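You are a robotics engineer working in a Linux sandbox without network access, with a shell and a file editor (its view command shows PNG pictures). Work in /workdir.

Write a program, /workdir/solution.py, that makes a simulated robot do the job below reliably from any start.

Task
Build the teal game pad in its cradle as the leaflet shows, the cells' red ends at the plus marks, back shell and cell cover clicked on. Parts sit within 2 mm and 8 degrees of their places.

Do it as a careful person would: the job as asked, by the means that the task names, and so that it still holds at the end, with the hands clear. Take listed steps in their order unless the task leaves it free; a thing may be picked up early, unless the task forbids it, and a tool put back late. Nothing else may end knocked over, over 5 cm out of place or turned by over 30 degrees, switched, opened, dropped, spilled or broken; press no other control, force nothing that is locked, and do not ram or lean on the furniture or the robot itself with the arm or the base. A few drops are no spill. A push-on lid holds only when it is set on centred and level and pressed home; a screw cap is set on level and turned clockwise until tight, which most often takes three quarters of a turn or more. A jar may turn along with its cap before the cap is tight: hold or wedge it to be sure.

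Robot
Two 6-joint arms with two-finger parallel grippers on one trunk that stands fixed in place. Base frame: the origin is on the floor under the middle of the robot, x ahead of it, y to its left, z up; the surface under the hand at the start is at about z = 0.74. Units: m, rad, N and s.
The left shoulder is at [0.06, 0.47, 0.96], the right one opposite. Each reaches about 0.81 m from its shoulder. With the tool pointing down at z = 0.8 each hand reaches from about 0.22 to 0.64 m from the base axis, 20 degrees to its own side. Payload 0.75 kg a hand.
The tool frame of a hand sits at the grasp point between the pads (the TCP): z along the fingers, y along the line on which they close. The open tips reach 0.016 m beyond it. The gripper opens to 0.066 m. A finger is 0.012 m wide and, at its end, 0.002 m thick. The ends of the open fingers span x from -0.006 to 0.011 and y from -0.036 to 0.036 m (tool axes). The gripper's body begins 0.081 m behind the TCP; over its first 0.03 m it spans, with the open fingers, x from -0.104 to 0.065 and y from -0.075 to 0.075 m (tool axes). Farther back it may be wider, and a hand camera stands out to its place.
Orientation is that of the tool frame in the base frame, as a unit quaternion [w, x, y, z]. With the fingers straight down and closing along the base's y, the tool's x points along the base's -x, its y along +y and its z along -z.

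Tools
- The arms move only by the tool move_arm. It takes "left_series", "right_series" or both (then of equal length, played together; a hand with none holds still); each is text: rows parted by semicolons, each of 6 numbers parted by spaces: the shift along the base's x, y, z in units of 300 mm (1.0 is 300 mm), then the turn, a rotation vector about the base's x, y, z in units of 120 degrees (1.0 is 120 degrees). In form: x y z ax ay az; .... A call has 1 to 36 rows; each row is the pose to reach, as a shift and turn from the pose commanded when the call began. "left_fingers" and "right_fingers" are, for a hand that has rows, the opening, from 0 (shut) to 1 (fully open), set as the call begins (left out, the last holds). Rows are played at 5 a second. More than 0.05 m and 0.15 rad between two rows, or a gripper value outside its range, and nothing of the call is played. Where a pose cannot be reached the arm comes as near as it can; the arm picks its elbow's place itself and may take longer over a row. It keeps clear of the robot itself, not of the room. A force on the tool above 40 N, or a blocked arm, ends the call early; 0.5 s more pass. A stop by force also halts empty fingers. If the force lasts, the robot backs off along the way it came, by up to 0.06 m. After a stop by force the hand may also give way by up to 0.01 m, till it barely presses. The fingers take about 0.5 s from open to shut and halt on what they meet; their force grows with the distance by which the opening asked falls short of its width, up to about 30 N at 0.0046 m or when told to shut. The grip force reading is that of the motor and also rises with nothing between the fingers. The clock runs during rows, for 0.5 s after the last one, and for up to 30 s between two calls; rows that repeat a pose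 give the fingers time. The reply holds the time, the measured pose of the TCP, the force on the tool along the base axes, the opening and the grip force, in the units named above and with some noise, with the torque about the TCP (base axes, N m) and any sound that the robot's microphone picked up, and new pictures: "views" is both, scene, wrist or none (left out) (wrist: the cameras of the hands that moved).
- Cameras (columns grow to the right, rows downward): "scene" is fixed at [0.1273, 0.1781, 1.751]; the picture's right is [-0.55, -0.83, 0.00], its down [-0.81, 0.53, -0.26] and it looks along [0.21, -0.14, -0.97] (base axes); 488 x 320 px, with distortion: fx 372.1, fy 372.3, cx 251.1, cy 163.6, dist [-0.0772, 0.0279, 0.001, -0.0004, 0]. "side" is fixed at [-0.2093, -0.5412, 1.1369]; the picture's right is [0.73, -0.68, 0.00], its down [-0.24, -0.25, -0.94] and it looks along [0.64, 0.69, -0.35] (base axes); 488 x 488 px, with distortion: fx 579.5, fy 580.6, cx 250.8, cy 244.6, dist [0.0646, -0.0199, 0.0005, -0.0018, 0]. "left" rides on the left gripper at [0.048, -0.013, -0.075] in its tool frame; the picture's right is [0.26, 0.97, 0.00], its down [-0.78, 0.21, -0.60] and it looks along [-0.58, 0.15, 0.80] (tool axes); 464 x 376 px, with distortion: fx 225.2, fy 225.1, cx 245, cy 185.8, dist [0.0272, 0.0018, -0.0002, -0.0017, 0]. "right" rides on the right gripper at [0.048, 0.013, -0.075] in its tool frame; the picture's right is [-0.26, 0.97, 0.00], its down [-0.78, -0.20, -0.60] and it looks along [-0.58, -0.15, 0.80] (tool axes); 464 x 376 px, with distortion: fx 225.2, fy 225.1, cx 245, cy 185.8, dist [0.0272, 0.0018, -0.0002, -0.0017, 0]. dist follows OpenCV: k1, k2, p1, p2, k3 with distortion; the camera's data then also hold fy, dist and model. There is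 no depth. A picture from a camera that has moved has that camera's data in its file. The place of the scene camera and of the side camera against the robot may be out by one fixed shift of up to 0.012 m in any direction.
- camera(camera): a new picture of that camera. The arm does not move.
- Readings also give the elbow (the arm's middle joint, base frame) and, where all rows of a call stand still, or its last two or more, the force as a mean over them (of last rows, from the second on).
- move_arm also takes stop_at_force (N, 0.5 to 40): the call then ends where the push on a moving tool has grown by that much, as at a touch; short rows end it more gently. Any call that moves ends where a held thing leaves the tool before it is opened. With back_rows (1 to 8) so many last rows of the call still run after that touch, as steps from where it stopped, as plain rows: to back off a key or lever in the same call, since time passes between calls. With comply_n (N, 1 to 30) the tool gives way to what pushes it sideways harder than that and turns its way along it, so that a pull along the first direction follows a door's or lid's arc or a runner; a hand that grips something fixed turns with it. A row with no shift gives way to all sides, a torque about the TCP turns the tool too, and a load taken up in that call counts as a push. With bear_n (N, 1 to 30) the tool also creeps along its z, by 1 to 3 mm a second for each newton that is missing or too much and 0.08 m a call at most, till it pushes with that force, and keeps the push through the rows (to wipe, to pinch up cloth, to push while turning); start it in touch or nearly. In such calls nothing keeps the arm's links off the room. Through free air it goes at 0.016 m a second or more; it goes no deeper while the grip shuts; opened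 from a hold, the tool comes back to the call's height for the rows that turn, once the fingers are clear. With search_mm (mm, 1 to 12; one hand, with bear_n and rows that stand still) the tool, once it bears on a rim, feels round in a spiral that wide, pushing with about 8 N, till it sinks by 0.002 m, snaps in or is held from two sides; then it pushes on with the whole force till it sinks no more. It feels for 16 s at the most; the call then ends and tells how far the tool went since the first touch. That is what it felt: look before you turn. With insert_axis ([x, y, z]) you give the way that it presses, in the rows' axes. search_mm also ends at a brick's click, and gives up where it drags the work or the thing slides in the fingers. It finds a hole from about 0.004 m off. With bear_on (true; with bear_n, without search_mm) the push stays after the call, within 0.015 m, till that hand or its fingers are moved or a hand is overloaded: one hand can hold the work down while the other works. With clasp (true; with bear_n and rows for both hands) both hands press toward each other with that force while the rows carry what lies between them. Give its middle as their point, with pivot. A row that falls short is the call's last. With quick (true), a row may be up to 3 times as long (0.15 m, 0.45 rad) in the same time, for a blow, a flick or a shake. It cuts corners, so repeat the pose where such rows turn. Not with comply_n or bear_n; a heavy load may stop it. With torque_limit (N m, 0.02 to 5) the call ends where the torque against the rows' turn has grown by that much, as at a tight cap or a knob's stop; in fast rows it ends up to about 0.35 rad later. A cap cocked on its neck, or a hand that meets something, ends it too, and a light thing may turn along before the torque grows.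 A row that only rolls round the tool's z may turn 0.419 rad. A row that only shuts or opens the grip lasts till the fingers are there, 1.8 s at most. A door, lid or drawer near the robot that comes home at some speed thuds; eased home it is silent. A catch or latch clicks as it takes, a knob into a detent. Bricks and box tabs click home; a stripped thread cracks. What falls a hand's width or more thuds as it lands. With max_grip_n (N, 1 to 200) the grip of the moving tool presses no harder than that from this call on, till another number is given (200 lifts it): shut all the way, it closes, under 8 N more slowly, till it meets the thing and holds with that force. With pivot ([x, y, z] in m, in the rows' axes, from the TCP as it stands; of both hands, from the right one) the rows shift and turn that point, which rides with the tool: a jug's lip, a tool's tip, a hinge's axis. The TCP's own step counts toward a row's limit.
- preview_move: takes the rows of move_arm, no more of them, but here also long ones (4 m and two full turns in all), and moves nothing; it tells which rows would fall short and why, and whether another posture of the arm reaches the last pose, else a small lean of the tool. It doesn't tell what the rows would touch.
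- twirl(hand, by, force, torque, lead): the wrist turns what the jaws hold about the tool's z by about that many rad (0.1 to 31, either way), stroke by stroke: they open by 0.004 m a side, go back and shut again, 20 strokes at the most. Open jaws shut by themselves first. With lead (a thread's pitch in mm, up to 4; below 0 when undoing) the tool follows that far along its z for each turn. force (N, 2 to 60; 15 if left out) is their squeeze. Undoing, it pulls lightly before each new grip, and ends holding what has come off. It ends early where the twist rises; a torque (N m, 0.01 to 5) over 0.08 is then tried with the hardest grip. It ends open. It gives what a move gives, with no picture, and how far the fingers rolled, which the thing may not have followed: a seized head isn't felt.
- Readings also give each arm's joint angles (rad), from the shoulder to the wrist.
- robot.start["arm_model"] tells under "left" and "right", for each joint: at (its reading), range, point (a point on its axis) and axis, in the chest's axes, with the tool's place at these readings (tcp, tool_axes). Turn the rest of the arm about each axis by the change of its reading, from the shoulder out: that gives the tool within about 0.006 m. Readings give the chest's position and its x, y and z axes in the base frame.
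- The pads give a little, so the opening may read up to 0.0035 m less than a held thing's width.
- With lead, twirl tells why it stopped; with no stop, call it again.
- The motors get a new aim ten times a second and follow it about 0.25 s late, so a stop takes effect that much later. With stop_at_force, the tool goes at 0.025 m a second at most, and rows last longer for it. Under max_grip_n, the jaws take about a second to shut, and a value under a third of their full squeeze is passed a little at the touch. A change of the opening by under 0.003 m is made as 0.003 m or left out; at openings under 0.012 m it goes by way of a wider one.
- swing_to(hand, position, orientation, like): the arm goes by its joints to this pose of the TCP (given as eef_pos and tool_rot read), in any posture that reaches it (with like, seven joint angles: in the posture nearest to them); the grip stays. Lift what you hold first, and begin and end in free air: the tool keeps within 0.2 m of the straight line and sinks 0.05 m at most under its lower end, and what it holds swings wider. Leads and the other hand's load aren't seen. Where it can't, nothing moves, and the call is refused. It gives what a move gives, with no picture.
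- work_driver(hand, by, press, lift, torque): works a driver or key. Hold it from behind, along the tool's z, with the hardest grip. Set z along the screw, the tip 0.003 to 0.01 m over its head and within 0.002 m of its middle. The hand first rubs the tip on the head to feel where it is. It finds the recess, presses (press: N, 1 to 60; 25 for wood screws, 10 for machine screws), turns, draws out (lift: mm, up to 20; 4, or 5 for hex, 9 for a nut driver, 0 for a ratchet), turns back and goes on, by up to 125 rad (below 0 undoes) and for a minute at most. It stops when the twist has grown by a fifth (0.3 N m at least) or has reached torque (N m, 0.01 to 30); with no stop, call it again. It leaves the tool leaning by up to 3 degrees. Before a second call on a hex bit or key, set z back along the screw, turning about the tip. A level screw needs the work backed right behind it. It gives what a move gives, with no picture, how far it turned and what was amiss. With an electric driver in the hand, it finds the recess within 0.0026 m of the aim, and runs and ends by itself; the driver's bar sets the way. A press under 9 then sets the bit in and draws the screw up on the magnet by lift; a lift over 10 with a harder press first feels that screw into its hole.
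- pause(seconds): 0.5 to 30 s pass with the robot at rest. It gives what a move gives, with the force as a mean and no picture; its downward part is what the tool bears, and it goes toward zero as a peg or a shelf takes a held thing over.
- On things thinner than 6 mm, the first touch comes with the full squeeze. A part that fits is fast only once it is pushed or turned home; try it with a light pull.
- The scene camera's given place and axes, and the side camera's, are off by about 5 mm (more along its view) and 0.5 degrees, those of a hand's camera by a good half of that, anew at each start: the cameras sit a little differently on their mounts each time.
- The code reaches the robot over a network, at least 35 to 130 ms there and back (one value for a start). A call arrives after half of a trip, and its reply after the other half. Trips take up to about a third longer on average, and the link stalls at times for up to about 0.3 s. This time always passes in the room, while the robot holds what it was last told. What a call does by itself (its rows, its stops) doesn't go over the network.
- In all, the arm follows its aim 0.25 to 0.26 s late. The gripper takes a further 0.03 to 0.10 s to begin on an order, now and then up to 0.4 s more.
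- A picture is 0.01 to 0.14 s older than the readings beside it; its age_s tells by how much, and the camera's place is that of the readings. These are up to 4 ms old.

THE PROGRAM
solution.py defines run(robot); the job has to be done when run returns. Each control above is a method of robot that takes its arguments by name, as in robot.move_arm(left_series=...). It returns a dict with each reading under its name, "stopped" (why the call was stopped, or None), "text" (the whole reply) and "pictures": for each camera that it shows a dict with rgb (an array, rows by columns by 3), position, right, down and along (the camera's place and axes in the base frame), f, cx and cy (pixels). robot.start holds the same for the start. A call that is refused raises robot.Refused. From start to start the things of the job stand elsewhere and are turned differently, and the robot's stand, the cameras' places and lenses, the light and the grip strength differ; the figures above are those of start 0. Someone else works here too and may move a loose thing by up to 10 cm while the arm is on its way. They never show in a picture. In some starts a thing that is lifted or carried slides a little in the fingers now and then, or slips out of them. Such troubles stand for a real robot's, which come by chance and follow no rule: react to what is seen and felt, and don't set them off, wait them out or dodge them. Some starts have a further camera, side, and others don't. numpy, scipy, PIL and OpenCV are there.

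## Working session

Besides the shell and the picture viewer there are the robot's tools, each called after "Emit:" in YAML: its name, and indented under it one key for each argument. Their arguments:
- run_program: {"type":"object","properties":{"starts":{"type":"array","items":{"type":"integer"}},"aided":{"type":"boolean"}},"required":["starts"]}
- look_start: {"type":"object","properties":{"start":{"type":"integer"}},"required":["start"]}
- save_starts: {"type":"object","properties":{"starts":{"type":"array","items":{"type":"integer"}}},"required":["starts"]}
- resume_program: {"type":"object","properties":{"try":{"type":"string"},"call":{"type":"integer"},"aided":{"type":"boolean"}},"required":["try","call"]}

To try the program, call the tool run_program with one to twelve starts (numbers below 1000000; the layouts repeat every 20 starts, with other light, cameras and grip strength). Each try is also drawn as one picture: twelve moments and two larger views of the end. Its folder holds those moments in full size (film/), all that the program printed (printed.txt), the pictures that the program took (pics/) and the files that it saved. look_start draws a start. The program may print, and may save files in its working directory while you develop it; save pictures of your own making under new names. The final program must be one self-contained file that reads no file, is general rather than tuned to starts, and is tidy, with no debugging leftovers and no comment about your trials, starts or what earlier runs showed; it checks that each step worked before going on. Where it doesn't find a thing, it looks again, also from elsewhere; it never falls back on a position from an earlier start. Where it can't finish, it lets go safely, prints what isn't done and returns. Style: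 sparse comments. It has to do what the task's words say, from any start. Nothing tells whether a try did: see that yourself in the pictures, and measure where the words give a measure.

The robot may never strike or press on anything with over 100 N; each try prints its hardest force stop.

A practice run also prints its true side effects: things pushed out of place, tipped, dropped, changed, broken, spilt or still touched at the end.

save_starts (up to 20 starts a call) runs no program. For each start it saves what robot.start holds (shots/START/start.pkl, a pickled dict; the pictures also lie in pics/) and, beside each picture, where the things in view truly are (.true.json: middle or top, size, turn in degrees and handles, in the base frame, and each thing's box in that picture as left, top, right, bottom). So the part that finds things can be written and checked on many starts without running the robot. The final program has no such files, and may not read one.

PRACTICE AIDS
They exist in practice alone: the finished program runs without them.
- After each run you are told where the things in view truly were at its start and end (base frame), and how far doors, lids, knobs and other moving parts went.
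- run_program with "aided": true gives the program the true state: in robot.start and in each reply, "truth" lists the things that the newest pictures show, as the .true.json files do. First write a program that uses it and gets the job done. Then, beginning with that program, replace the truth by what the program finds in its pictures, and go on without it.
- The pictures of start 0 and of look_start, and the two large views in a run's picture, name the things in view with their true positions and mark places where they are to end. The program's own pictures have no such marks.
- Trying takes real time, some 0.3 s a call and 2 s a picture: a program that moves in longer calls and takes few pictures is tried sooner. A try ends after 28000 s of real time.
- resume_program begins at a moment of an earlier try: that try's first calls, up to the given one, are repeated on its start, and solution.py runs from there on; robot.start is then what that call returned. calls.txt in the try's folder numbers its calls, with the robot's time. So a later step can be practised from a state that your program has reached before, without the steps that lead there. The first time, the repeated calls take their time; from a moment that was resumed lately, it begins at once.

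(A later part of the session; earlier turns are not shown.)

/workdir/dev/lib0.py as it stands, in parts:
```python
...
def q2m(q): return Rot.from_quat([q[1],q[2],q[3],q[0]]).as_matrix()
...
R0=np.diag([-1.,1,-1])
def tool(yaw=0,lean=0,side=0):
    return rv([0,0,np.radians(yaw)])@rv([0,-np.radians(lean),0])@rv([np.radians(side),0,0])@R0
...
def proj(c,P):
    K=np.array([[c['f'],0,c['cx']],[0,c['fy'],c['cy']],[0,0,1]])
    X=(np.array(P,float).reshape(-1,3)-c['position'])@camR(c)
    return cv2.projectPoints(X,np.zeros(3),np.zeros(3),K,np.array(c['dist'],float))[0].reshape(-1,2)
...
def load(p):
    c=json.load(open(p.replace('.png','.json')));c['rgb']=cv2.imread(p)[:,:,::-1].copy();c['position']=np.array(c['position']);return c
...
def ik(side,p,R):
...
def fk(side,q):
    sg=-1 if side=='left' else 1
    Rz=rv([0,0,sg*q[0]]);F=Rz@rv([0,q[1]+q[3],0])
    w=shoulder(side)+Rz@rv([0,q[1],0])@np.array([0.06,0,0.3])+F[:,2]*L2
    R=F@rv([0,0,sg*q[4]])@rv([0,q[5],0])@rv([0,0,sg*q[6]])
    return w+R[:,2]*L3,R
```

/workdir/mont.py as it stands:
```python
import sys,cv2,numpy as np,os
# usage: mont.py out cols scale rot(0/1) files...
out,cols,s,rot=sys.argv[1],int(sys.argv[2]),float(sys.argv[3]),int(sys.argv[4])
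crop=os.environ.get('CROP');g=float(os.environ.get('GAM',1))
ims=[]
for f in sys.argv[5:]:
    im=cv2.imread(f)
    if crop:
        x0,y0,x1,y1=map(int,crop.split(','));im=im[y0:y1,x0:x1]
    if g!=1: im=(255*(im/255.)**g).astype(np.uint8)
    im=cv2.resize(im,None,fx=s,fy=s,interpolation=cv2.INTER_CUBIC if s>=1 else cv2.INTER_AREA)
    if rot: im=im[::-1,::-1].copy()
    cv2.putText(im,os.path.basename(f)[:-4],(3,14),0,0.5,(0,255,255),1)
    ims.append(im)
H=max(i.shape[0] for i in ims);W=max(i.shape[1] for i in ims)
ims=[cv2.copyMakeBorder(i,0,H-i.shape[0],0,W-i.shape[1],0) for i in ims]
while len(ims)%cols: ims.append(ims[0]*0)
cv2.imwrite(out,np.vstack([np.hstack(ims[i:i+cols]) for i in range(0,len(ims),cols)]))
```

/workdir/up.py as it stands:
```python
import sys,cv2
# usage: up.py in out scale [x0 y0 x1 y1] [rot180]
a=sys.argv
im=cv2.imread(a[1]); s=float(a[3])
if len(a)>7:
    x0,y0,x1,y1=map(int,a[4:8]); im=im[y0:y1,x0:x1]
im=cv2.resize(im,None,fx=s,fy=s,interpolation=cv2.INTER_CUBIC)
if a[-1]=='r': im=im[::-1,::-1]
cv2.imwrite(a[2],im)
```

Emit:
run_program:
  starts: [0]

```text
start 0: the program ran to its end; ended at 169 s after 142 calls; force stops 0; side effects: none; picture: runs/006_start0/film.png
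truly, at the start (base frame, m): orange round key middle [0.489, -0.009, 0.747], turned 137.0 degrees; purple round key middle [0.346, 0.012, 0.747], turned 150.0 degrees; white round key middle [0.447, -0.035, 0.747], turned -100.0 degrees; pink round key middle [0.491, -0.061, 0.747], turned -125.0 degrees; cross key middle [0.313, -0.258, 0.749], turned 76.0 degrees; menu key middle [0.338, 0.091, 0.747], turned -18.0 degrees; menu key middle [0.542, -0.053, 0.747], turned -11.0 degrees; shoulder key middle [0.393, -0.107, 0.747], turned 131.0 degrees; rumble motor middle [0.295, -0.094, 0.752], turned -158.0 degrees; shoulder key middle [0.339, 0.188, 0.747], turned -168.0 degrees; rumble motor middle [0.347, -0.036, 0.752], turned -134.0 degrees; square contact pad middle [0.469, 0.408, 0.756], turned -102.0 degrees; square contact pad middle [0.456, 0.343, 0.756], turned -102.0 degrees; narrow contact pad middle [0.446, 0.293, 0.756], turned -12.0 degrees; circuit board middle [0.55, 0.371, 0.759], turned -96.0 degrees; pad cell middle [0.341, 0.246, 0.747], turned -160.0 degrees
truly, at the end (base frame, m): orange round key middle [0.489, -0.009, 0.747], turned 137.0 degrees; purple round key middle [0.346, 0.012, 0.747], turned 150.0 degrees; white round key middle [0.447, -0.035, 0.747], turned -100.0 degrees; pink round key middle [0.491, -0.061, 0.747], turned -125.0 degrees; cross key middle [0.313, -0.258, 0.749], turned 76.0 degrees; menu key middle [0.338, 0.091, 0.747], turned -18.0 degrees; menu key middle [0.542, -0.053, 0.747], turned -11.0 degrees; shoulder key middle [0.393, -0.107, 0.747], turned 131.0 degrees; rumble motor middle [0.295, -0.094, 0.752], turned -158.0 degrees; shoulder key middle [0.339, 0.188, 0.747], turned -168.0 degrees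; rumble motor middle [0.347, -0.036, 0.752], turned -134.0 degrees; square contact pad middle [0.469, 0.408, 0.756], turned -102.0 degrees; square contact pad middle [0.456, 0.343, 0.756], turned -102.0 degrees; narrow contact pad middle [0.446, 0.293, 0.756], turned -12.0 degrees; circuit board middle [0.55, 0.371, 0.759], turned -96.0 degrees; pad cell middle [0.341, 0.246, 0.747], turned -160.0 degrees
clock: 169.1
left_eef_pos: [0.2949, 0.2874, 0.8418]
left_tool_rot: [-0.026, 0.226, 0.974, -0.01]
left_force: [-1.9, 2.0, 1.4]
left_mean force: [-2.01, 1.65, 0.49]
left_ft_torque: [-0.04, -0.07, -0.03]
left_finger_gap: 0.066
left_grasp_force: 0.0
left_joint angles: [0.634, 0.108, 0.0, 2.241, 0.054, 0.833, 0.14]
left_elbow: [0.134, 0.4161, 1.252]
right_eef_pos: [0.2487, -0.2994, 1.0566]
right_tool_rot: [-0.001, 0.0, 1.0, 0.001]
right_force: [0.2, 0.1, 0.3]
right_mean force: [-0.23, 0.1, -0.16]
right_ft_torque: [-0.01, -0.08, 0.01]
right_finger_gap: 0.066
right_grasp_force: 0.1
right_joint angles: [0.731, -0.346, 0.0, 1.936, 0.003, 1.552, 0.731]
right_elbow: [0.026, -0.4999, 1.262]
chest position: [-0.0, 0.0, 0.96]
chest axes: [[1.0, 0.0, 0.0], [0.0, 1.0, 0.0], [0.0, 0.0, 1.0]]
```

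```bash
cd /workdir; cat > dev/plot.py <<'E'
import numpy as np,cv2
def panel(series,w=420,h=300,title=''):
    im=np.full((h,w,3),255,np.uint8)
    X=np.concatenate([s[0] for s in series]);Y=np.concatenate([s[1] for s in series])
    x0,x1,y0,y1=X.min(),X.max()+1e-12,Y.min(),Y.max()+1e-12
    f=lambda x,y:(int(10+(x-x0)/(x1-x0)*(w-20)),int(h-10-(y-y0)/(y1-y0)*(h-35)))
    if y0<0<y1: cv2.line(im,f(x0,0),f(x1,0),(200,200,200))
    if x0<0<x1: cv2.line(im,f(0,y0),f(0,y1),(200,200,200))
    cols=[(200,0,0),(0,0,220),(0,150,0),(0,140,200),(150,0,150),(100,100,100)]
    for k,s in enumerate(series):
        P=[f(a,b) for a,b in zip(s[0],s[1])]
        for i,p in enumerate(P):
            cv2.circle(im,p,2,cols[k%6],-1)
            if i and len(s)<3: cv2.line(im,P[i-1],p,cols[k%6])
    cv2.putText(im,f'{title} x[{x0:.3g},{x1:.3g}] y[{y0:.3g},{y1:.3g}]',(3,14),0,0.42,(0,0,0),1)
    cv2.rectangle(im,(0,0),(w-1,h-1),0)
    return im
def grid(ps,cols,out):
    ps=list(ps)
    while len(ps)%cols: ps.append(ps[0]*0)
    cv2.imwrite(out,np.vstack([np.hstack(ps[i:i+cols]) for i in range(0,len(ps),cols)]))
E
python3 - <<'E'
import sys; sys.path.insert(0,'dev')
from lib0 import *
from plot import *
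np.set_printoptions(precision=3,suppress=True)
log=pickle.load(open('runs/006_start0/log.pkl','rb'))
for l in log:
    if l[0][0]!='tri': print(l[0],(l[2]-l[1])[[0,1,3,4,5,6]],l[3],l[6])
ps=[]
for j in (0,1,3,4,5,6):
    ser=[]
    for ip in range(3):
        L=[l for l in log if l[0]==('tri',ip)];q0=[l for l in log if l[0]==('go',ip)][0][1]
        ser.append((np.array([l[1][j]-q0[j] for l in L]),np.array([l[2][j]-q0[j] for l in L])))
    ps.append(panel(ser,title=f'q{j+1}'))
grid(ps,3,'tmp/a.png')
E
```

```text
('go', 0) [-0.01  -0.02   0.03   0.009 -0.004 -0.007] [0.447 0.106 0.842] 3.9
('pause', 0) [-0.008 -0.018  0.026  0.009 -0.004 -0.007] [0.448 0.106 0.842] 5.5
('pause', 0) [-0.008 -0.016  0.025  0.009 -0.006 -0.007] [0.449 0.105 0.842] 9.0
('pause', 0) [-0.008 -0.015  0.021  0.009 -0.006 -0.007] [0.449 0.104 0.842] 14.6
('pause', 0) [-0.003 -0.011  0.019  0.003 -0.009 -0.008] [0.434 0.09  0.828] 48.6
('pause', 0) [-0.003 -0.011  0.017  0.003 -0.007 -0.008] [0.435 0.089 0.828] 52.2
('pause', 0) [-0.003 -0.009  0.014  0.003 -0.007 -0.008] [0.434 0.088 0.828] 57.8
('go', 1) [-0.004 -0.009  0.022  0.014  0.003 -0.008] [0.516 0.003 0.838] 59.4
('pause', 1) [-0.004 -0.008  0.021  0.014  0.001 -0.008] [0.517 0.003 0.838] 61.0
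('pause', 1) [-0.004 -0.008  0.017  0.014  0.001 -0.008] [0.517 0.003 0.839] 64.5
('pause', 1) [-0.004 -0.006  0.016  0.014 -0.001 -0.008] [0.518 0.002 0.839] 70.1
('pause', 1) [-0.003 -0.01   0.025  0.011 -0.012 -0.011] [ 0.501 -0.01   0.821] 104.1
('pause', 1) [-0.003 -0.009  0.024  0.011 -0.011 -0.011] [ 0.501 -0.01   0.821] 107.7
('pause', 1) [-0.003 -0.007  0.022  0.011 -0.011 -0.011] [ 0.5  -0.01  0.82] 113.3
('go', 2) [ 0.007  0.01  -0.011  0.016  0.009 -0.004] [0.299 0.296 0.84 ] 116.1
('pause', 2) [ 0.005  0.01  -0.009  0.016  0.01  -0.004] [0.298 0.297 0.84 ] 117.7
('pause', 2) [ 0.005  0.008 -0.007  0.016  0.01  -0.006] [0.298 0.297 0.84 ] 121.2
('pause', 2) [ 0.005  0.006 -0.006  0.016  0.012 -0.006] [0.297 0.298 0.84 ] 126.8
('pause', 2) [-0.002 -0.025  0.011  0.004  0.006 -0.003] [0.294 0.288 0.841] 160.0
('pause', 2) [-0.002 -0.025  0.008  0.004  0.008 -0.003] [0.294 0.288 0.842] 163.6
('pause', 2) [-0.002 -0.023  0.006  0.004  0.008 -0.003] [0.295 0.287 0.842] 169.1
```

View /workdir/tmp/a.png

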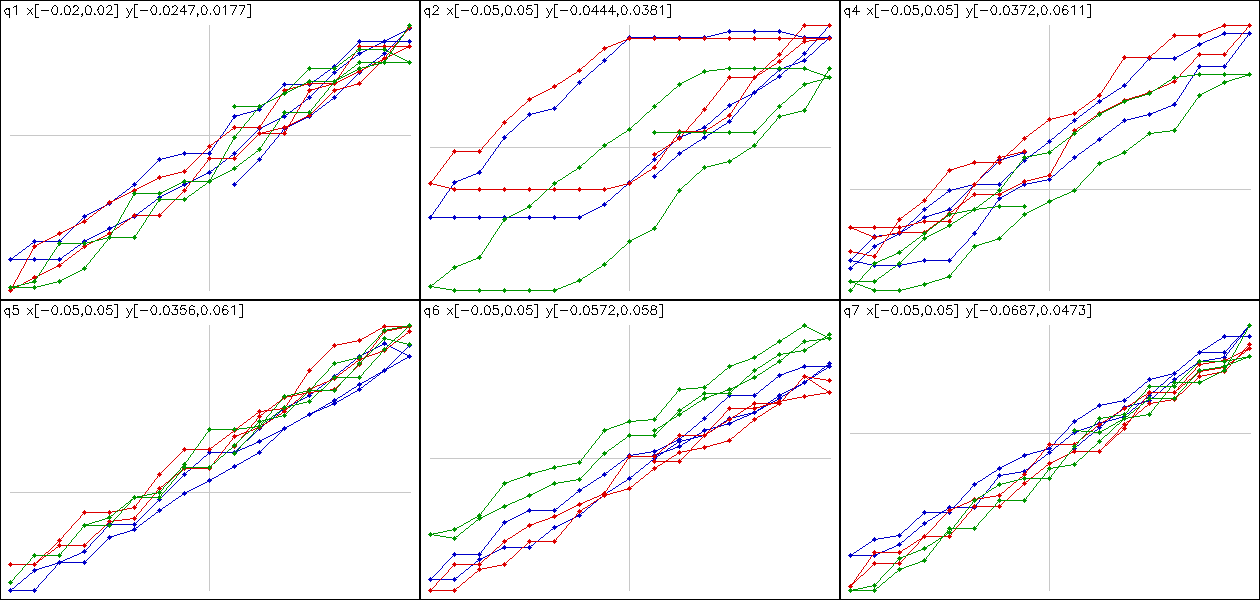

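```bash
cd /workdir; python3 - <<'E'
import sys; sys.path.insert(0,'dev')
from lib0 import *
np.set_printoptions(precision=1,suppress=True,linewidth=200)
log=pickle.load(open('runs/006_start0/log.pkl','rb'))
L=[l for l in log if l[0]==('tri',0)]
J=[0,1,3,4,5,6]
prev=None
for l in L:
    p,R=fk('left',l[2]);qi=ik('left',l[3],q2m(l[4]))
    if prev is not None: print((l[1]-prev[1])[J]*1000/1.534,(l[2]-prev[2])[J]*1000/1.534,(l[2]-l[1])[J]*1000,(p-l[3])*1000,l[5])
    prev=l
E
```

```text
[ 1.6  4.1 -4.1  4.1  4.1  4.1] [ 2.6  4.6 -2.   2.6  2.6  5.9] [ -8.9 -14.4  23.3   5.9  -7.4 -10.2] [-0.   0.2 -1. ] [-6.   5.4  0.3]
[ 1.6  4.1 -4.1  4.1  4.1  4.1] [ 3.3  3.3 -5.9  3.3  4.6  5.9] [ -6.4 -15.7  20.5   4.6  -6.6  -7.5] [-0.  -0.6  0.2] [-5.2  5.7  0. ]
[ 1.6  4.1 -4.1  4.1  4.1  4.1] [ 1.3  3.3 -1.3  3.3  2.   2. ] [ -6.9 -16.9  24.8   3.4  -9.9 -10.7] [ 0.6 -0.1  0.2] [-6.9  6.6 -0.2]
[ 1.6  4.1 -4.1  4.1  4.1  4.1] [ 2.   5.9 -4.6  3.3  3.3  5.9] [ -6.4 -14.2  24.    2.1 -11.1  -8. ] [ 0.3  0.2 -0.7] [-5.6  6.8 -0.7]
[ 1.6  4.1 -4.1  4.1  4.1  4.1] [ 2.6  4.6 -5.9  3.9  4.6  5.2] [ -4.9 -13.4  21.3   1.9 -10.4  -6.2] [ 0.  -0.6 -0.6] [-5.4  7.   1. ]
[ 1.6  4.1 -4.1  4.1  4.1  4.1] [ 2.   2.  -0.7  3.3  3.9  1.3] [ -4.4 -16.7  26.5   0.6 -10.6 -10.5] [-0.2  0.2 -0.6] [-7.2  5.8  0.2]
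[ 1.6  4.1 -4.1  4.1  4.1  4.1] [ 2.6  4.6 -5.9  3.3  4.6  9.1] [ -2.9 -15.9  23.8  -0.6  -9.9  -2.7] [-0.1 -0.2 -0.3] [-5.9  6.3 -0.2]
[-1.6 -4.1  4.1 -4.1 -4.1 -4.1] [-1.3  0.  -1.3  3.3  0.  -7.8] [-2.4 -9.7 15.5 10.6 -3.6 -8.5] [ 0.4 -0.4  0.4] [-5.2  4.9  0.3]
[-1.6 -4.1  4.1 -4.1 -4.1 -4.1] [ 0.   1.3  0.  -3.3 -2.6  0. ] [ 0.1 -1.4  9.3 11.9 -1.4 -2.2] [-0.2 -0.9 -0.5] [ 0.8 -0.7  1. ]
[-1.6 -4.1  4.1 -4.1 -4.1 -4.1] [-2.6  0.   1.3 -4.6 -5.9 -5.9] [-1.4  4.8  5.  11.1 -4.1 -5. ] [ 0.5  0.  -0.9] [ 4.  -4.5  0.5]
[-1.6 -4.1  4.1 -4.1 -4.1 -4.1] [-2.   0.   0.  -4.6  0.  -2. ] [-1.9 11.1 -1.2 10.4  2.1 -1.7] [ 0.3 -0.  -0.7] [ 3.5 -3.5  0.7]
[-1.6 -4.1  4.1 -4.1 -4.1 -4.1] [ 0.  -1.3  6.5 -3.3 -6.5 -5.9] [ 0.6 15.3  2.5 11.6 -1.6 -4.5] [ 0.  -0.5  0.2] [ 3.9 -4.4  0. ]
[-1.6 -4.1  4.1 -4.1 -4.1 -4.1] [-2.6  0.   8.5 -4.6 -5.9 -1.3] [-0.9 21.6  9.3 10.9 -4.4 -0.2] [ 0.2  0.2 -0.2] [ 6.3 -6.5 -1.3]
[-1.6 -4.1  4.1 -4.1 -4.1 -4.1] [-0.7  0.   3.3 -5.9 -3.3 -4.6] [ 0.6 27.8  8.   8.1 -3.1 -1. ] [ 0.5 -0.3 -0.1] [ 7.  -6.4 -1.4]
[-1.6 -4.1  4.1 -4.1 -4.1 -4.1] [-3.9  0.   1.3  0.  -1.3 -7.8] [-2.9 34.1  3.8 14.4  1.1 -6.7] [ 0.7  0.2 -0.8] [ 6.8 -5.9 -1.8]
[-1.6 -4.1  4.1 -4.1 -4.1 -4.1] [ 0.  -4.6  5.2 -5.2 -5.2 -2. ] [-0.4 33.3  5.5 12.6 -0.6 -3.5] [-0.  -0.3 -0.5] [ 7.4 -6.7 -1.4]
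[-1.6 -4.1  4.1 -4.1 -4.1 -4.1] [-0.7 -4.6  4.6 -5.9 -4.6 -3.9] [ 1.1 32.6  6.3  9.9 -1.4 -3.2] [-0.5 -0.7 -0.7] [ 6.6 -6.7 -2.2]
[-1.6 -4.1  4.1 -4.1 -4.1 -4.1] [-2.6 -5.2  4.6 -5.9 -5.9 -4.6] [-0.4 30.8  7.   7.1 -4.1 -4. ] [ 0.5 -0.3 -0.1] [ 7.2 -6.6 -1. ]
[-1.6 -4.1  4.1 -4.1 -4.1 -4.1] [-2.  -1.3  1.3  0.   0.  -7.8] [-0.9 35.1  2.8 13.4  2.1 -9.7] [-0.4 -0.4 -0.7] [ 4.7 -5.6 -2.3]
[-1.6 -4.1  4.1 -4.1 -4.1 -4.1] [-1.3 -4.6  2.6 -6.5 -3.3  0. ] [-0.4 34.3  0.5  9.6  3.4 -3.5] [ 0.4  0.2 -0.8] [ 7.  -6.7 -1.8]
[-1.6 -4.1  4.1 -4.1 -4.1 -4.1] [-2.6 -7.2  9.1 -2.6 -9.1 -6.5] [-1.9 29.6  8.3 11.9 -4.4 -7.2] [ 0.5  0.  -0.5] [ 6.8 -5.6 -1.9]
[-1.6 -4.1  4.1 -4.1 -4.1 -4.1] [ 0.  -2.   0.  -2.   0.  -1.3] [ 0.6 32.8  2.  15.1  1.9 -3. ] [ 0.  -0.3 -0.7] [ 6.2 -5.7 -2.1]
[-1.6 -4.1  4.1 -4.1 -4.1 -4.1] [-2.  -7.2  7.8 -4.6 -7.2 -4.6] [ 0.1 28.1  7.8 14.4 -2.9 -3.7] [ 0.  -0.7  0.2] [ 6.  -6.9 -1.8]
[ 1.6  4.1 -4.1  4.1  4.1  4.1] [0. 0. 0. 0. 0. 0.] [ -2.4  21.8  14.    8.1  -9.1 -10. ] [ 0.1 -0.6  0. ] [ 1.  -0.7 -1.9]
[ 1.6  4.1 -4.1  4.1  4.1  4.1] [ 0.   0.  -2.6  6.5  5.9  3.3] [ -4.9  15.6  16.3  11.9  -6.4 -11.2] [ 0.3 -0.1  0.1] [-1.9  2.6 -2.3]
[ 1.6  4.1 -4.1  4.1  4.1  4.1] [ 2.   0.  -3.3  0.   3.3  5.9] [-4.4  9.3 17.5  5.6 -7.6 -8.5] [ 0.6 -0.4 -0.2] [-3.5  4.1 -1.2]
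[ 1.6  4.1 -4.1  4.1  4.1  4.1] [1.3 0.  0.  5.9 0.  4.6] [ -4.9   3.1  23.8   8.4 -13.9  -7.7] [ 0.5  0.1 -0.5] [-4.3  3.6 -1.3]
[ 1.6  4.1 -4.1  4.1  4.1  4.1] [ 1.3  0.  -6.5  2.   5.9  0. ] [ -5.4  -3.2  20.    5.1 -11.1 -14. ] [ 0.4  0.  -0.3] [-4.2  2.9 -1.5]
[ 1.6  4.1 -4.1  4.1  4.1  4.1] [ 2.   0.  -3.9  4.6  3.3  9.1] [ -4.9  -9.4  20.3   5.9 -12.4  -6.2] [ 0.5 -0.3  0.1] [-3.1  3.8 -0.2]
[ 1.6  4.1 -4.1  4.1  4.1  4.1] [ 1.3  2.6 -4.6  3.9  5.9  1.3] [ -5.4 -11.7  19.5   5.6  -9.6 -10.5] [ 0.2 -0.3 -0.3] [-6.   6.1 -0.3]
[ 1.6  4.1 -4.1  4.1  4.1  4.1] [ 1.3  4.6 -5.2  3.3  4.6  5.2] [ -5.9 -10.9  17.8   4.4  -8.9  -8.7] [ 0.3 -0.4 -0.5] [-6.1  6.9  0.5]
[ 1.6  4.1 -4.1  4.1  4.1  4.1] [ 2.   4.6 -4.6  3.3  5.9  5.9] [ -5.4 -10.2  17.    3.1  -6.1  -6. ] [ 0.   0.2 -0.6] [-5.7  5.7  0.2]
[ 1.6  4.1 -4.1  4.1  4.1  4.1] [ 2.6  4.6 -5.9  3.3  4.6  2.6] [-3.9 -9.4 14.3  1.9 -5.4 -8.2] [-0.1 -0.2 -0.4] [-5.7  4.3  0.9]
[ 1.6  4.1 -4.1  4.1  4.1  4.1] [1.3 2.  0.  5.9 2.  2. ] [ -4.4 -12.7  20.5   4.6  -8.6 -11.5] [ 0.  -0.4 -0.4] [-5.9  5.7 -0.5]
[ 1.6  4.1 -4.1  4.1  4.1  4.1] [ 2.   4.6 -5.9  3.3  4.6  5.9] [ -3.9 -11.9  17.8   3.4  -7.9  -8.7] [-0.  -0.4 -0.7] [-5.6  5.4  1.6]
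[ 1.6  4.1 -4.1  4.1  4.1  4.1] [ 2.6  2.6 -2.   2.6  2.   6.5] [ -2.4 -14.2  21.    1.1 -11.1  -5. ] [-0.2 -0.6 -0.4] [-5.4  5.5  0.5]
[ 1.6  4.1 -4.1  4.1  4.1  4.1] [ 2.   3.3 -3.9  3.3  3.9  5.9] [ -1.9 -15.4  21.3  -0.1 -11.4  -2.2] [-0.  -0.5  0. ] [-4.3  5.7 -0.2]
[ 1.6  4.1 -4.1  4.1  4.1  4.1] [ 1.3  4.6 -3.3  4.6  4.6  4.6] [ -2.4 -14.7  22.5   0.6 -10.6  -1.5] [-0.1 -0.8 -0.4] [-5.6  5.8  0.9]
[ 1.6  4.1 -4.1  4.1  4.1  4.1] [ 0.   5.9 -5.2  5.9  5.2  0. ] [ -4.9 -11.9  20.8   3.4  -8.9  -7.7] [ 0.3  0.1 -0.4] [-5.8  6.6  0.4]
```

```bash
cd /workdir; cat > dev/ortho.py <<'E'
import sys; sys.path.insert(0,'/workdir/dev')
from lib0 import *
def ortho(c,z,x0=0.18,x1=0.74,y0=-0.48,y1=0.5,res=0.002):
    xs=np.arange(x1,x0,-res);ys=np.arange(y1,y0,-res)
    X,Y=np.meshgrid(xs,ys,indexing='ij');P=np.c_[X.ravel(),Y.ravel(),np.full(X.size,z)]
    uv=proj(c,P).reshape(X.shape+(2,)).astype(np.float32)
    return cv2.remap(c['rgb'],uv[...,0],uv[...,1],cv2.INTER_CUBIC)
if __name__=='__main__':
    ims=[]
    for s in range(20):
        d=pickle.load(open(f'shots/{s}/start.pkl','rb'))
        o=ortho(d['pictures']['scene'],0.757)
        hsv=cv2.cvtColor(o,cv2.COLOR_RGB2HSV)
        m=((abs(hsv[...,0].astype(int)-87)<9)&(hsv[...,1]>110)).astype(np.uint8)
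        m=cv2.morphologyEx(m,cv2.MORPH_CLOSE,np.ones((3,3)))
        out=[]
        for c in cv2.findContours(m,cv2.RETR_EXTERNAL,cv2.CHAIN_APPROX_NONE)[0]:
            (u,v),(w,h),a=cv2.minAreaRect(c)
            if w<h: w,h,a=h,w,a-90
            if w*h*4>6000: out.append((round(0.74-v*0.002,3),round(0.5-u*0.002,3),round(w*2),round(h*2),round(-a)))
        print(s,sorted(out)[:2])
        im=(255*(o[:,:,::-1]/255.)**0.7).astype(np.uint8);cv2.putText(im,str(s),(3,20),0,0.7,(0,255,255),2);ims.append(im)
    cv2.imwrite('tmp/a.png',np.vstack([np.hstack(ims[i:i+4]) for i in range(0,20,4)]))
E
python3 dev/ortho.py
```

```text
0 [(0.54, 0.094, 139, 69, -9)]
1 [(0.475, 0.011, 198, 62, 0), (0.583, -0.009, 222, 78, 0)]
2 [(0.49, 0.072, 196, 64, 0), (0.609, 0.029, 218, 80, -5)]
3 [(0.486, -0.033, 186, 64, 0), (0.609, -0.077, 197, 90, 17)]
4 [(0.479, 0.016, 184, 61, -1), (0.578, 0.018, 200, 80, 2)]
5 [(0.481, 0.013, 194, 68, 1), (0.576, -0.092, 224, 92, 0)]
6 [(0.365, -0.012, 184, 58, 0), (0.484, -0.043, 197, 69, 9)]
7 [(0.489, -0.016, 180, 54, 0), (0.617, -0.021, 197, 68, -5)]
8 [(0.425, -0.036, 196, 62, 0), (0.545, -0.055, 238, 81, -5)]
9 [(0.423, 0.091, 182, 62, 0), (0.561, 0.053, 203, 72, 4)]
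10 [(0.667, 0.071, 178, 67, 5)]
11 [(0.419, 0.057, 182, 54, 0), (0.536, -0.004, 200, 74, 13)]
12 [(0.477, 0.026, 200, 62, 0), (0.633, -0.003, 208, 88, 7)]
13 [(0.523, 0.075, 190, 68, 1), (0.632, 0.081, 210, 88, 0)]
14 [(0.519, 0.069, 199, 69, -1), (0.629, 0.045, 231, 81, -15)]
15 [(0.424, 0.084, 193, 67, 1), (0.54, 0.089, 206, 92, -12)]
16 [(0.536, 0.068, 253, 168, -5)]
17 [(0.442, 0.109, 186, 64, 0), (0.551, 0.06, 203, 79, 3)]
18 [(0.487, 0.013, 186, 62, 0), (0.605, -0.007, 206, 78, 0)]
19 [(0.478, -0.049, 182, 60, 0), (0.609, -0.059, 199, 72, -17)]
```

View /workdir/tmp/a.png

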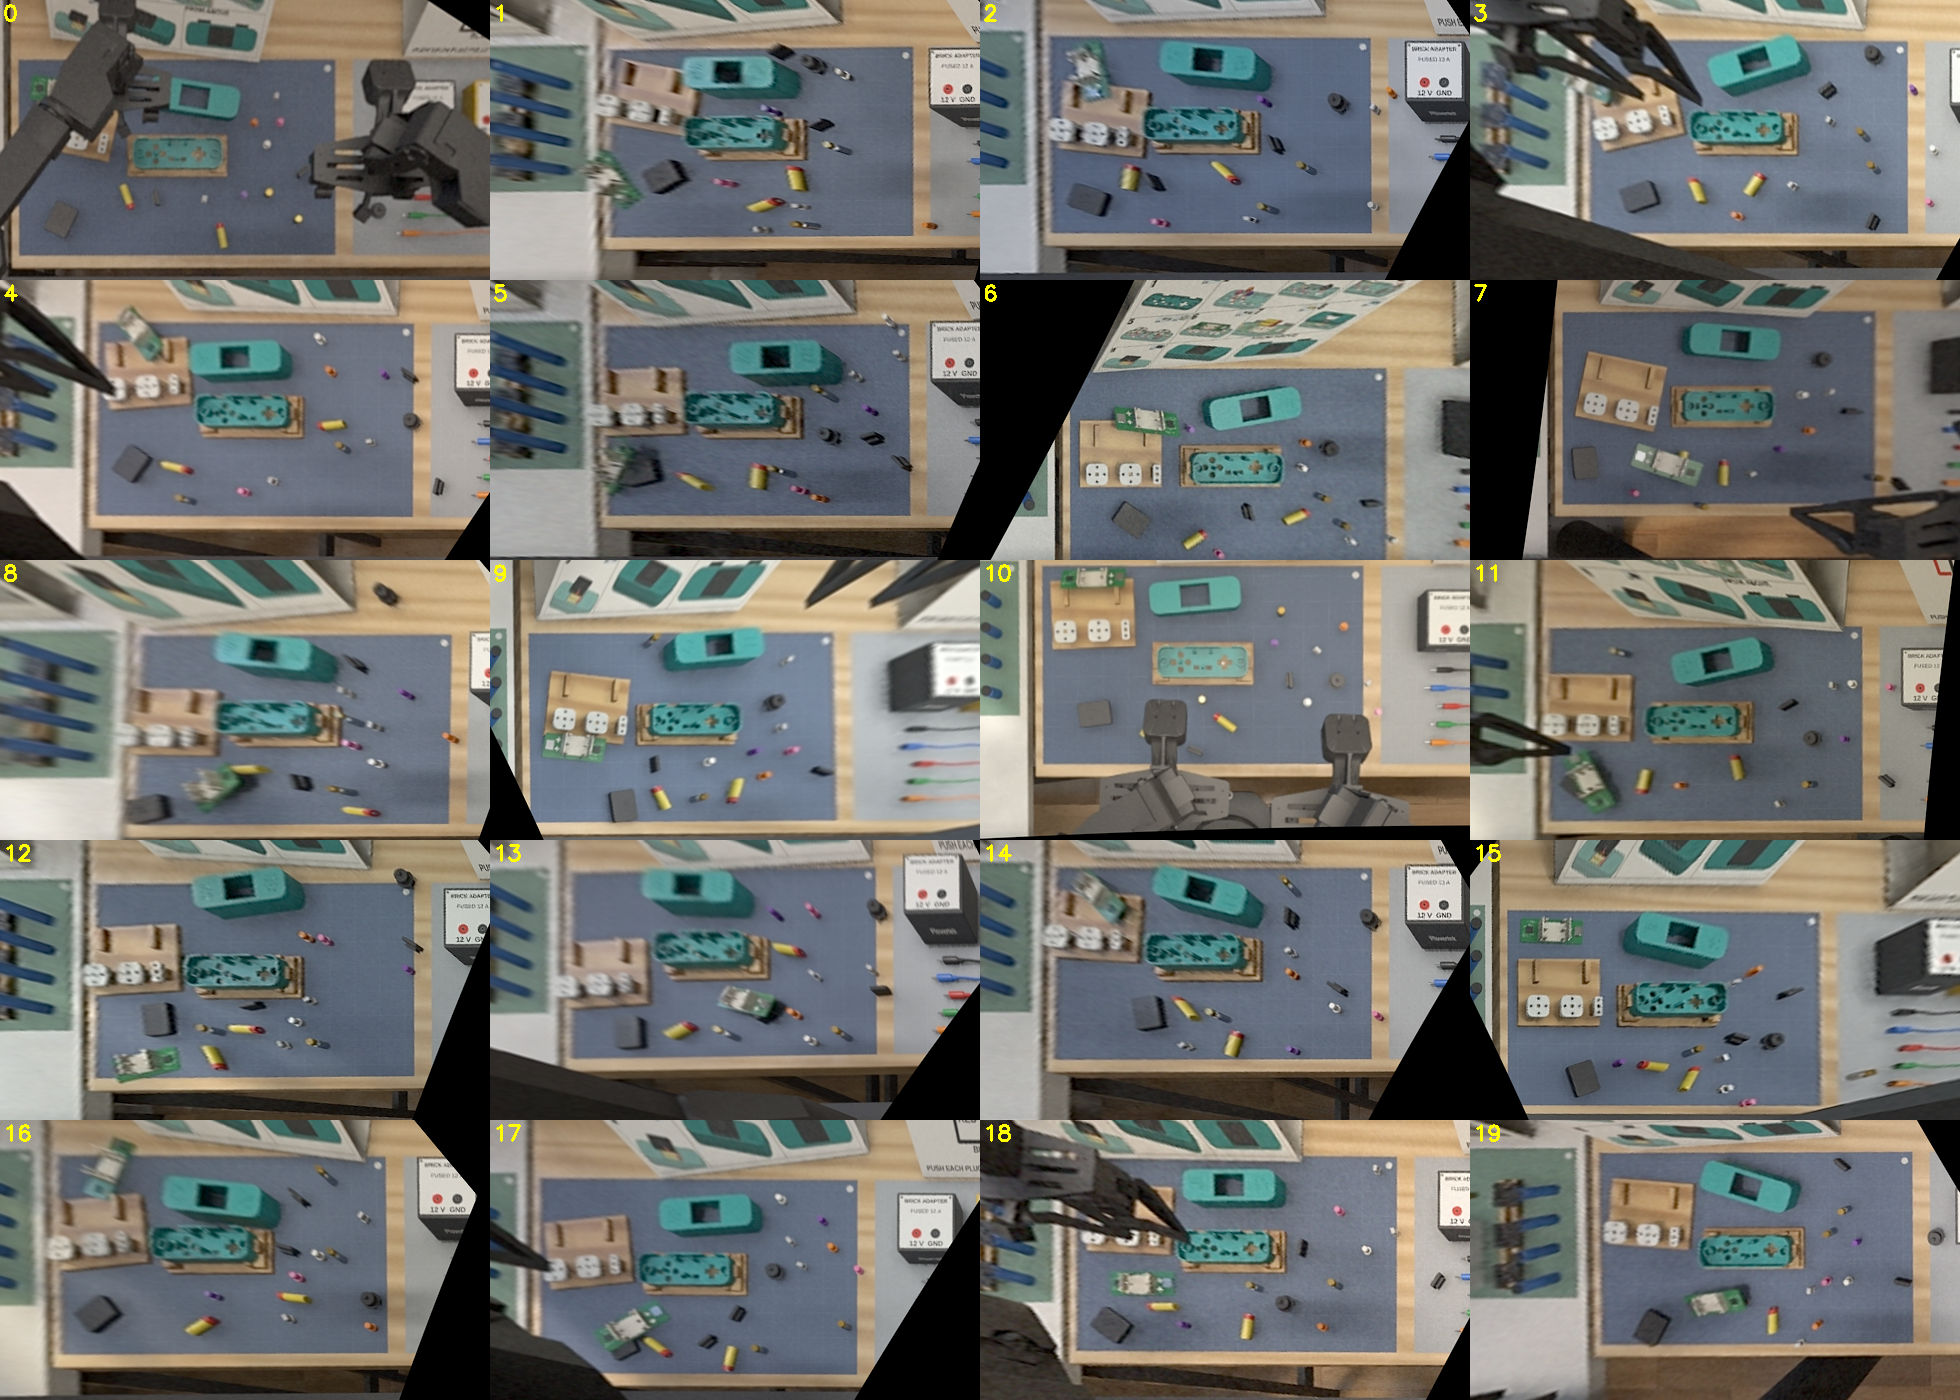

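```bash
cd /workdir
cat >> dev/lib0.py <<'E'
LO=np.array([-3.05,-1.8,0,0.5,-3.05,0.1,-3.0]);HI=np.array([3.05,1.2,0,3.05,3.05,2.15,3.0])
def ok(q): return q is not None and (q>=LO).all() and (q<=HI).all()
def jgo(A,p,R,hold=1,**kw):
    q0=ik(A.side,A.p,A.R);q1=ik(A.side,p,R)
    n=1
    while True:
        P=[fk(A.side,q0+(q1-q0)*i/n) for i in range(n+1)]
        if all(np.linalg.norm(a[0]-b[0])<0.045 and Rot.from_matrix(a[1]@b[1].T).magnitude()<0.145 for a,b in zip(P,P[1:])): break
        n+=1
    P=P[1:]+[P[-1]]*hold
    while P:
        c,P=P[:36],P[36:]
        rows=';'.join(' '.join('%.6f'%x for x in np.r_[(a-A.p)/0.3,Rot.from_matrix(b@A.R.T).as_rotvec()/np.radians(120)]) for a,b in c)
        k=dict(kw) if not P else {}
        if 'fingers' in k: k[A.side+'_fingers']=k.pop('fingers')
        A.last=A.r.move_arm(**{A.side+'_series':rows},**k);A.p,A.R=c[-1]
    return A.last
SHELL={0:(.432,.14),1:(.475,.002),2:(.49,.063),3:(.486,-.038),4:(.479,.012),5:(.481,.003),6:(.365,-.008),7:(.489,-.012),8:(.425,-.046),9:(.423,.096),10:(.535,.052),11:(.419,.054),12:(.477,.017),13:(.523,.066),14:(.519,.06),15:(.424,.09),16:(.49,.07),17:(.442,.104),18:(.487,.009),19:(.478,-.052)}
def startno():
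    import os;return int(os.getcwd().split('start')[-1].split('_')[0])
E
cat > dev/e3.py <<'E'
def run(robot):
    import time
    t0=time.time()
    s=startno();c=np.array(SHELL[s%20]);rng=np.random.default_rng(s)
    arms={k:Arm(robot,k) for k in ('left','right')}
    home={'left':[0.28,0.33,1.0],'right':[0.28,-0.33,1.0]}
    for k in arms: jgo(arms[k],home[k],R0)
    log=[]
    def rec(A,tag):
        r=A.last;log.append(dict(tag=tag,side=A.side,cmd=(A.p,A.R),r={k:v for k,v in r.items() if k!='text'}))
    for k,A in arms.items():
        poses=[]
        while len(poses)<14:
            p=np.r_[c+rng.uniform(-1,1,2)*[0.03,0.05],rng.uniform(0.80,0.84)]
            R=tool(rng.uniform(-180,180),rng.uniform(-28,25),rng.uniform(-8,8))
            q=ik(k,p,R)
            if ok(q) and abs(q[4])<1.0: poses.append((q[6],p,R))
        poses.sort(key=lambda a:a[0])
        jgo(A,poses[0][1]+[-0.04,0,0.1],poses[0][2])
        for i,(_,p,R) in enumerate(poses):
            jgo(A,p,R,views='wrist',fingers=[1,0.6,0.3,0.15,0][i%5]);rec(A,'view')
            if i%4==0 and s==10:
                log.append(dict(tag='side',side=k,cmd=(A.p,A.R),r=robot.camera(camera='side')))
        jgo(A,p+[-0.04,0,0.1],R)
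        jgo(A,home[k],R0)
    pickle.dump(log,open('log.pkl','wb'))
    print('real',t0,time.time()-t0)
E
cat dev/lib0.py dev/e3.py > solution.py
```

```text
(no output)
```

Emit:
run_program:
  starts: [6,8,10,11]

```text
start 6: the program ran to its end; ended at 79 s after 36 calls; force stops 0; side effects: none; picture: runs/007_start6/film.png
truly, at the start (base frame, m): orange round key middle [0.422, -0.152, 0.747], turned 145.0 degrees; purple round key middle [0.45, 0.078, 0.747], turned -12.0 degrees; white round key middle [0.372, -0.145, 0.747], turned -45.0 degrees; pink round key middle [0.2, 0.021, 0.747], turned 91.0 degrees; cross key middle [0.41, -0.201, 0.749], turned -11.0 degrees; menu key middle [0.226, -0.242, 0.747], turned -143.0 degrees; menu key middle [0.228, -0.325, 0.747], turned -57.0 degrees; shoulder key middle [0.283, -0.037, 0.747], turned -165.0 degrees; rumble motor middle [0.261, -0.221, 0.752], turned 52.0 degrees; shoulder key middle [0.299, -0.285, 0.747], turned -89.0 degrees; rumble motor middle [0.314, -0.181, 0.752], turned -169.0 degrees; square contact pad middle [0.363, 0.267, 0.756], turned -90.0 degrees; square contact pad middle [0.363, 0.201, 0.756], turned -90.0 degrees; narrow contact pad middle [0.363, 0.149, 0.756], turned 0.0 degrees; circuit board middle [0.468, 0.166, 0.757], turned 83.0 degrees; pad cell middle [0.229, 0.068, 0.747], turned -56.0 degrees
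truly, at the end (base frame, m): orange round key middle [0.422, -0.152, 0.747], turned 145.0 degrees; purple round key middle [0.45, 0.078, 0.747], turned -12.0 degrees; white round key middle [0.372, -0.145, 0.747], turned -45.0 degrees; pink round key middle [0.2, 0.021, 0.747], turned 91.0 degrees; cross key middle [0.41, -0.201, 0.749], turned -11.0 degrees; menu key middle [0.226, -0.242, 0.747], turned -143.0 degrees; menu key middle [0.228, -0.325, 0.747], turned -57.0 degrees; shoulder key middle [0.283, -0.037, 0.747], turned -165.0 degrees; rumble motor middle [0.261, -0.221, 0.752], turned 52.0 degrees; shoulder key middle [0.299, -0.285, 0.747], turned -89.0 degrees; rumble motor middle [0.314, -0.181, 0.752], turned -169.0 degrees; square contact pad middle [0.363, 0.267, 0.756], turned -90.0 degrees; square contact pad middle [0.363, 0.201, 0.756], turned -90.0 degrees; narrow contact pad middle [0.363, 0.149, 0.756], turned 0.0 degrees; circuit board middle [0.468, 0.166, 0.757], turned 83.0 degrees; pad cell middle [0.229, 0.068, 0.747], turned -56.0 degrees
real 1798626972.1568468 46.9409339427948

start 8: the program ran to its end; ended at 73 s after 36 calls; force stops 0; side effects: none; picture: runs/007_start8/film.png
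truly, at the start (base frame, m): orange round key middle [0.396, -0.388, 0.747], turned 86.0 degrees; purple round key middle [0.486, -0.298, 0.747], turned 156.0 degrees; white round key middle [0.345, -0.244, 0.747], turned -99.0 degrees; pink round key middle [0.382, -0.192, 0.747], turned -147.0 degrees; cross key middle [0.692, -0.251, 0.749], turned -116.0 degrees; menu key middle [0.49, -0.177, 0.747], turned 172.0 degrees; menu key middle [0.42, -0.237, 0.747], turned -9.0 degrees; shoulder key middle [0.549, -0.195, 0.747], turned 45.0 degrees; rumble motor middle [0.289, -0.185, 0.752], turned 114.0 degrees; shoulder key middle [0.308, -0.092, 0.747], turned 21.0 degrees; rumble motor middle [0.431, -0.195, 0.752], turned 60.0 degrees; square contact pad middle [0.397, 0.225, 0.756], turned -91.0 degrees; square contact pad middle [0.396, 0.159, 0.756], turned -91.0 degrees; narrow contact pad middle [0.394, 0.107, 0.756], turned -1.0 degrees; circuit board middle [0.295, 0.076, 0.754], turned 118.0 degrees; pad cell middle [0.334, 0.012, 0.747], turned 93.0 degrees
truly, at the end (base frame, m): orange round key middle [0.396, -0.388, 0.747], turned 86.0 degrees; purple round key middle [0.486, -0.298, 0.747], turned 156.0 degrees; white round key middle [0.345, -0.244, 0.747], turned -99.0 degrees; pink round key middle [0.382, -0.192, 0.747], turned -147.0 degrees; cross key middle [0.692, -0.251, 0.749], turned -116.0 degrees; menu key middle [0.49, -0.177, 0.747], turned 172.0 degrees; menu key middle [0.42, -0.237, 0.747], turned -9.0 degrees; shoulder key middle [0.549, -0.195, 0.747], turned 45.0 degrees; rumble motor middle [0.289, -0.185, 0.752], turned 114.0 degrees; shoulder key middle [0.308, -0.092, 0.747], turned 21.0 degrees; rumble motor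 middle [0.431, -0.195, 0.752], turned 60.0 degrees; square contact pad middle [0.397, 0.225, 0.756], turned -91.0 degrees; square contact pad middle [0.396, 0.159, 0.756], turned -91.0 degrees; narrow contact pad middle [0.394, 0.107, 0.756], turned -1.0 degrees; circuit board middle [0.295, 0.076, 0.754], turned 118.0 degrees; pad cell middle [0.334, 0.012, 0.747], turned 93.0 degrees
real 1798626972.0081763 43.496960163116455

start 10: the program ran to its end; ended at 74 s after 44 calls; force stops 0; side effects: none; picture: runs/007_start10/film.png
truly, at the start (base frame, m): orange round key middle [0.597, -0.234, 0.747], turned 0.0 degrees; purple round key middle [0.565, -0.097, 0.747], turned 70.0 degrees; white round key middle [0.448, -0.162, 0.747], turned -110.0 degrees; pink round key middle [0.428, -0.302, 0.747], turned -114.0 degrees; cross key middle [0.49, -0.22, 0.749], turned 105.0 degrees; menu key middle [0.486, -0.282, 0.747], turned 132.0 degrees; menu key middle [0.55, -0.182, 0.747], turned 45.0 degrees; shoulder key middle [0.491, -0.126, 0.747], turned -176.0 degrees; rumble motor middle [0.624, -0.109, 0.752], turned -151.0 degrees; shoulder key middle [0.352, 0.06, 0.747], turned 66.0 degrees; rumble motor middle [0.452, 0.046, 0.752], turned -101.0 degrees; square contact pad middle [0.585, 0.313, 0.756], turned -88.0 degrees; square contact pad middle [0.587, 0.247, 0.756], turned -88.0 degrees; narrow contact pad middle [0.589, 0.195, 0.756], turned 2.0 degrees; circuit board middle [0.693, 0.26, 0.756], turned -88.0 degrees; pad cell middle [0.403, 0.153, 0.747], turned -29.0 degrees
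truly, at the end (base frame, m): orange round key middle [0.597, -0.234, 0.747], turned 0.0 degrees; purple round key middle [0.565, -0.097, 0.747], turned 70.0 degrees; white round key middle [0.448, -0.162, 0.747], turned -110.0 degrees; pink round key middle [0.428, -0.302, 0.747], turned -114.0 degrees; cross key middle [0.49, -0.22, 0.749], turned 105.0 degrees; menu key middle [0.486, -0.282, 0.747], turned 132.0 degrees; menu key middle [0.55, -0.182, 0.747], turned 45.0 degrees; shoulder key middle [0.491, -0.126, 0.747], turned -176.0 degrees; rumble motor middle [0.624, -0.109, 0.752], turned -151.0 degrees; shoulder key middle [0.352, 0.06, 0.747], turned 66.0 degrees; rumble motor middle [0.452, 0.046, 0.752], turned -101.0 degrees; square contact pad middle [0.585, 0.313, 0.756], turned -88.0 degrees; square contact pad middle [0.587, 0.247, 0.756], turned -88.0 degrees; narrow contact pad middle [0.589, 0.195, 0.756], turned 2.0 degrees; circuit board middle [0.693, 0.26, 0.756], turned -88.0 degrees; pad cell middle [0.403, 0.153, 0.747], turned -29.0 degrees
real 1798626971.4909155 47.90477156639099

start 11: the program ran to its end; ended at 75 s after 36 calls; force stops 0; side effects: none; picture: runs/007_start11/film.png
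truly, at the start (base frame, m): orange round key middle [0.298, 0.084, 0.747], turned 109.0 degrees; purple round key middle [0.39, -0.244, 0.747], turned -75.0 degrees; white round key middle [0.5, -0.261, 0.747], turned -164.0 degrees; pink round key middle [0.494, -0.336, 0.747], turned -139.0 degrees; cross key middle [0.391, -0.178, 0.749], turned -85.0 degrees; menu key middle [0.498, -0.221, 0.747], turned -1.0 degrees; menu key middle [0.26, -0.114, 0.747], turned -149.0 degrees; shoulder key middle [0.306, -0.33, 0.747], turned 50.0 degrees; rumble motor middle [0.564, 0.199, 0.752], turned 170.0 degrees; shoulder key middle [0.461, -0.13, 0.747], turned 119.0 degrees; rumble motor middle [0.299, -0.178, 0.752], turned 132.0 degrees; square contact pad middle [0.42, 0.324, 0.756], turned -91.0 degrees; square contact pad middle [0.419, 0.258, 0.756], turned -91.0 degrees; narrow contact pad middle [0.418, 0.206, 0.756], turned -1.0 degrees; circuit board middle [0.306, 0.264, 0.757], turned 28.0 degrees; pad cell middle [0.306, 0.158, 0.747], turned 164.0 degrees
truly, at the end (base frame, m): orange round key middle [0.298, 0.084, 0.747], turned 109.0 degrees; purple round key middle [0.39, -0.244, 0.747], turned -75.0 degrees; white round key middle [0.5, -0.261, 0.747], turned -164.0 degrees; pink round key middle [0.494, -0.336, 0.747], turned -139.0 degrees; cross key middle [0.391, -0.178, 0.749], turned -85.0 degrees; menu key middle [0.498, -0.221, 0.747], turned -1.0 degrees; menu key middle [0.26, -0.114, 0.747], turned -149.0 degrees; shoulder key middle [0.306, -0.33, 0.747], turned 50.0 degrees; rumble motor middle [0.564, 0.199, 0.752], turned 170.0 degrees; shoulder key middle [0.461, -0.13, 0.747], turned 119.0 degrees; rumble motor middle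 [0.299, -0.178, 0.752], turned 132.0 degrees; square contact pad middle [0.42, 0.324, 0.756], turned -91.0 degrees; square contact pad middle [0.419, 0.258, 0.756], turned -91.0 degrees; narrow contact pad middle [0.418, 0.206, 0.756], turned -1.0 degrees; circuit board middle [0.306, 0.264, 0.757], turned 28.0 degrees; pad cell middle [0.306, 0.158, 0.747], turned 164.0 degrees
real 1798626971.8646576 45.25879788398743
```

```bash
cd /workdir; cat > dev/data.py <<'E'
import sys; sys.path.insert(0,'/workdir/dev')
from lib0 import *
def views(run):
    out=[]
    for l in pickle.load(open(f'/workdir/runs/{run}/log.pkl','rb')):
        if l['tag']=='view':
            c=dict(l['r']['pictures'][l['side']]);c['side']=l['side'];c['r']=l['r'];c['cmd']=l['cmd'];c['run']=run;out.append(c)
    return out
E
python3 - <<'E'
import sys; sys.path.insert(0,'dev')
from data import *
from ortho import ortho
V=[]
for s in (6,8,11):
    for i,c in enumerate(views(f'007_start{s}')): V.append((c['along'][2],s,i,c))
V.sort(key=lambda a:a[0])
ims=[]
for a,s,i,c in V[:6]:
    print(a,s,i,c['position'],c['r'][c['side']+'_finger_gap'])
    x,y=SHELL[s]
    o=ortho(c,0.753,x-0.05,x+0.05,y-0.11,y+0.11,0.00025)
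    ims.append((255*(o[:,:,::-1]/255.)**0.7).astype(np.uint8))
cv2.imwrite('tmp/a.png',np.vstack([np.hstack(ims[i:i+2]) for i in (0,2,4)]))
E
```

```text
-0.9774 11 26 [0.4368 0.0586 0.9133] 0.0196
-0.9762 11 23 [0.44   0.0306 0.9002] 0.0
-0.9748 11 8 [0.3959 0.0921 0.8935] 0.0099
-0.9746 6 18 [ 0.3738 -0.0133  0.9019] 0.0
-0.9713 11 3 [0.4251 0.0511 0.9152] 0.0099
-0.9704 8 9 [ 0.4232 -0.0201  0.8821] 0.0
```

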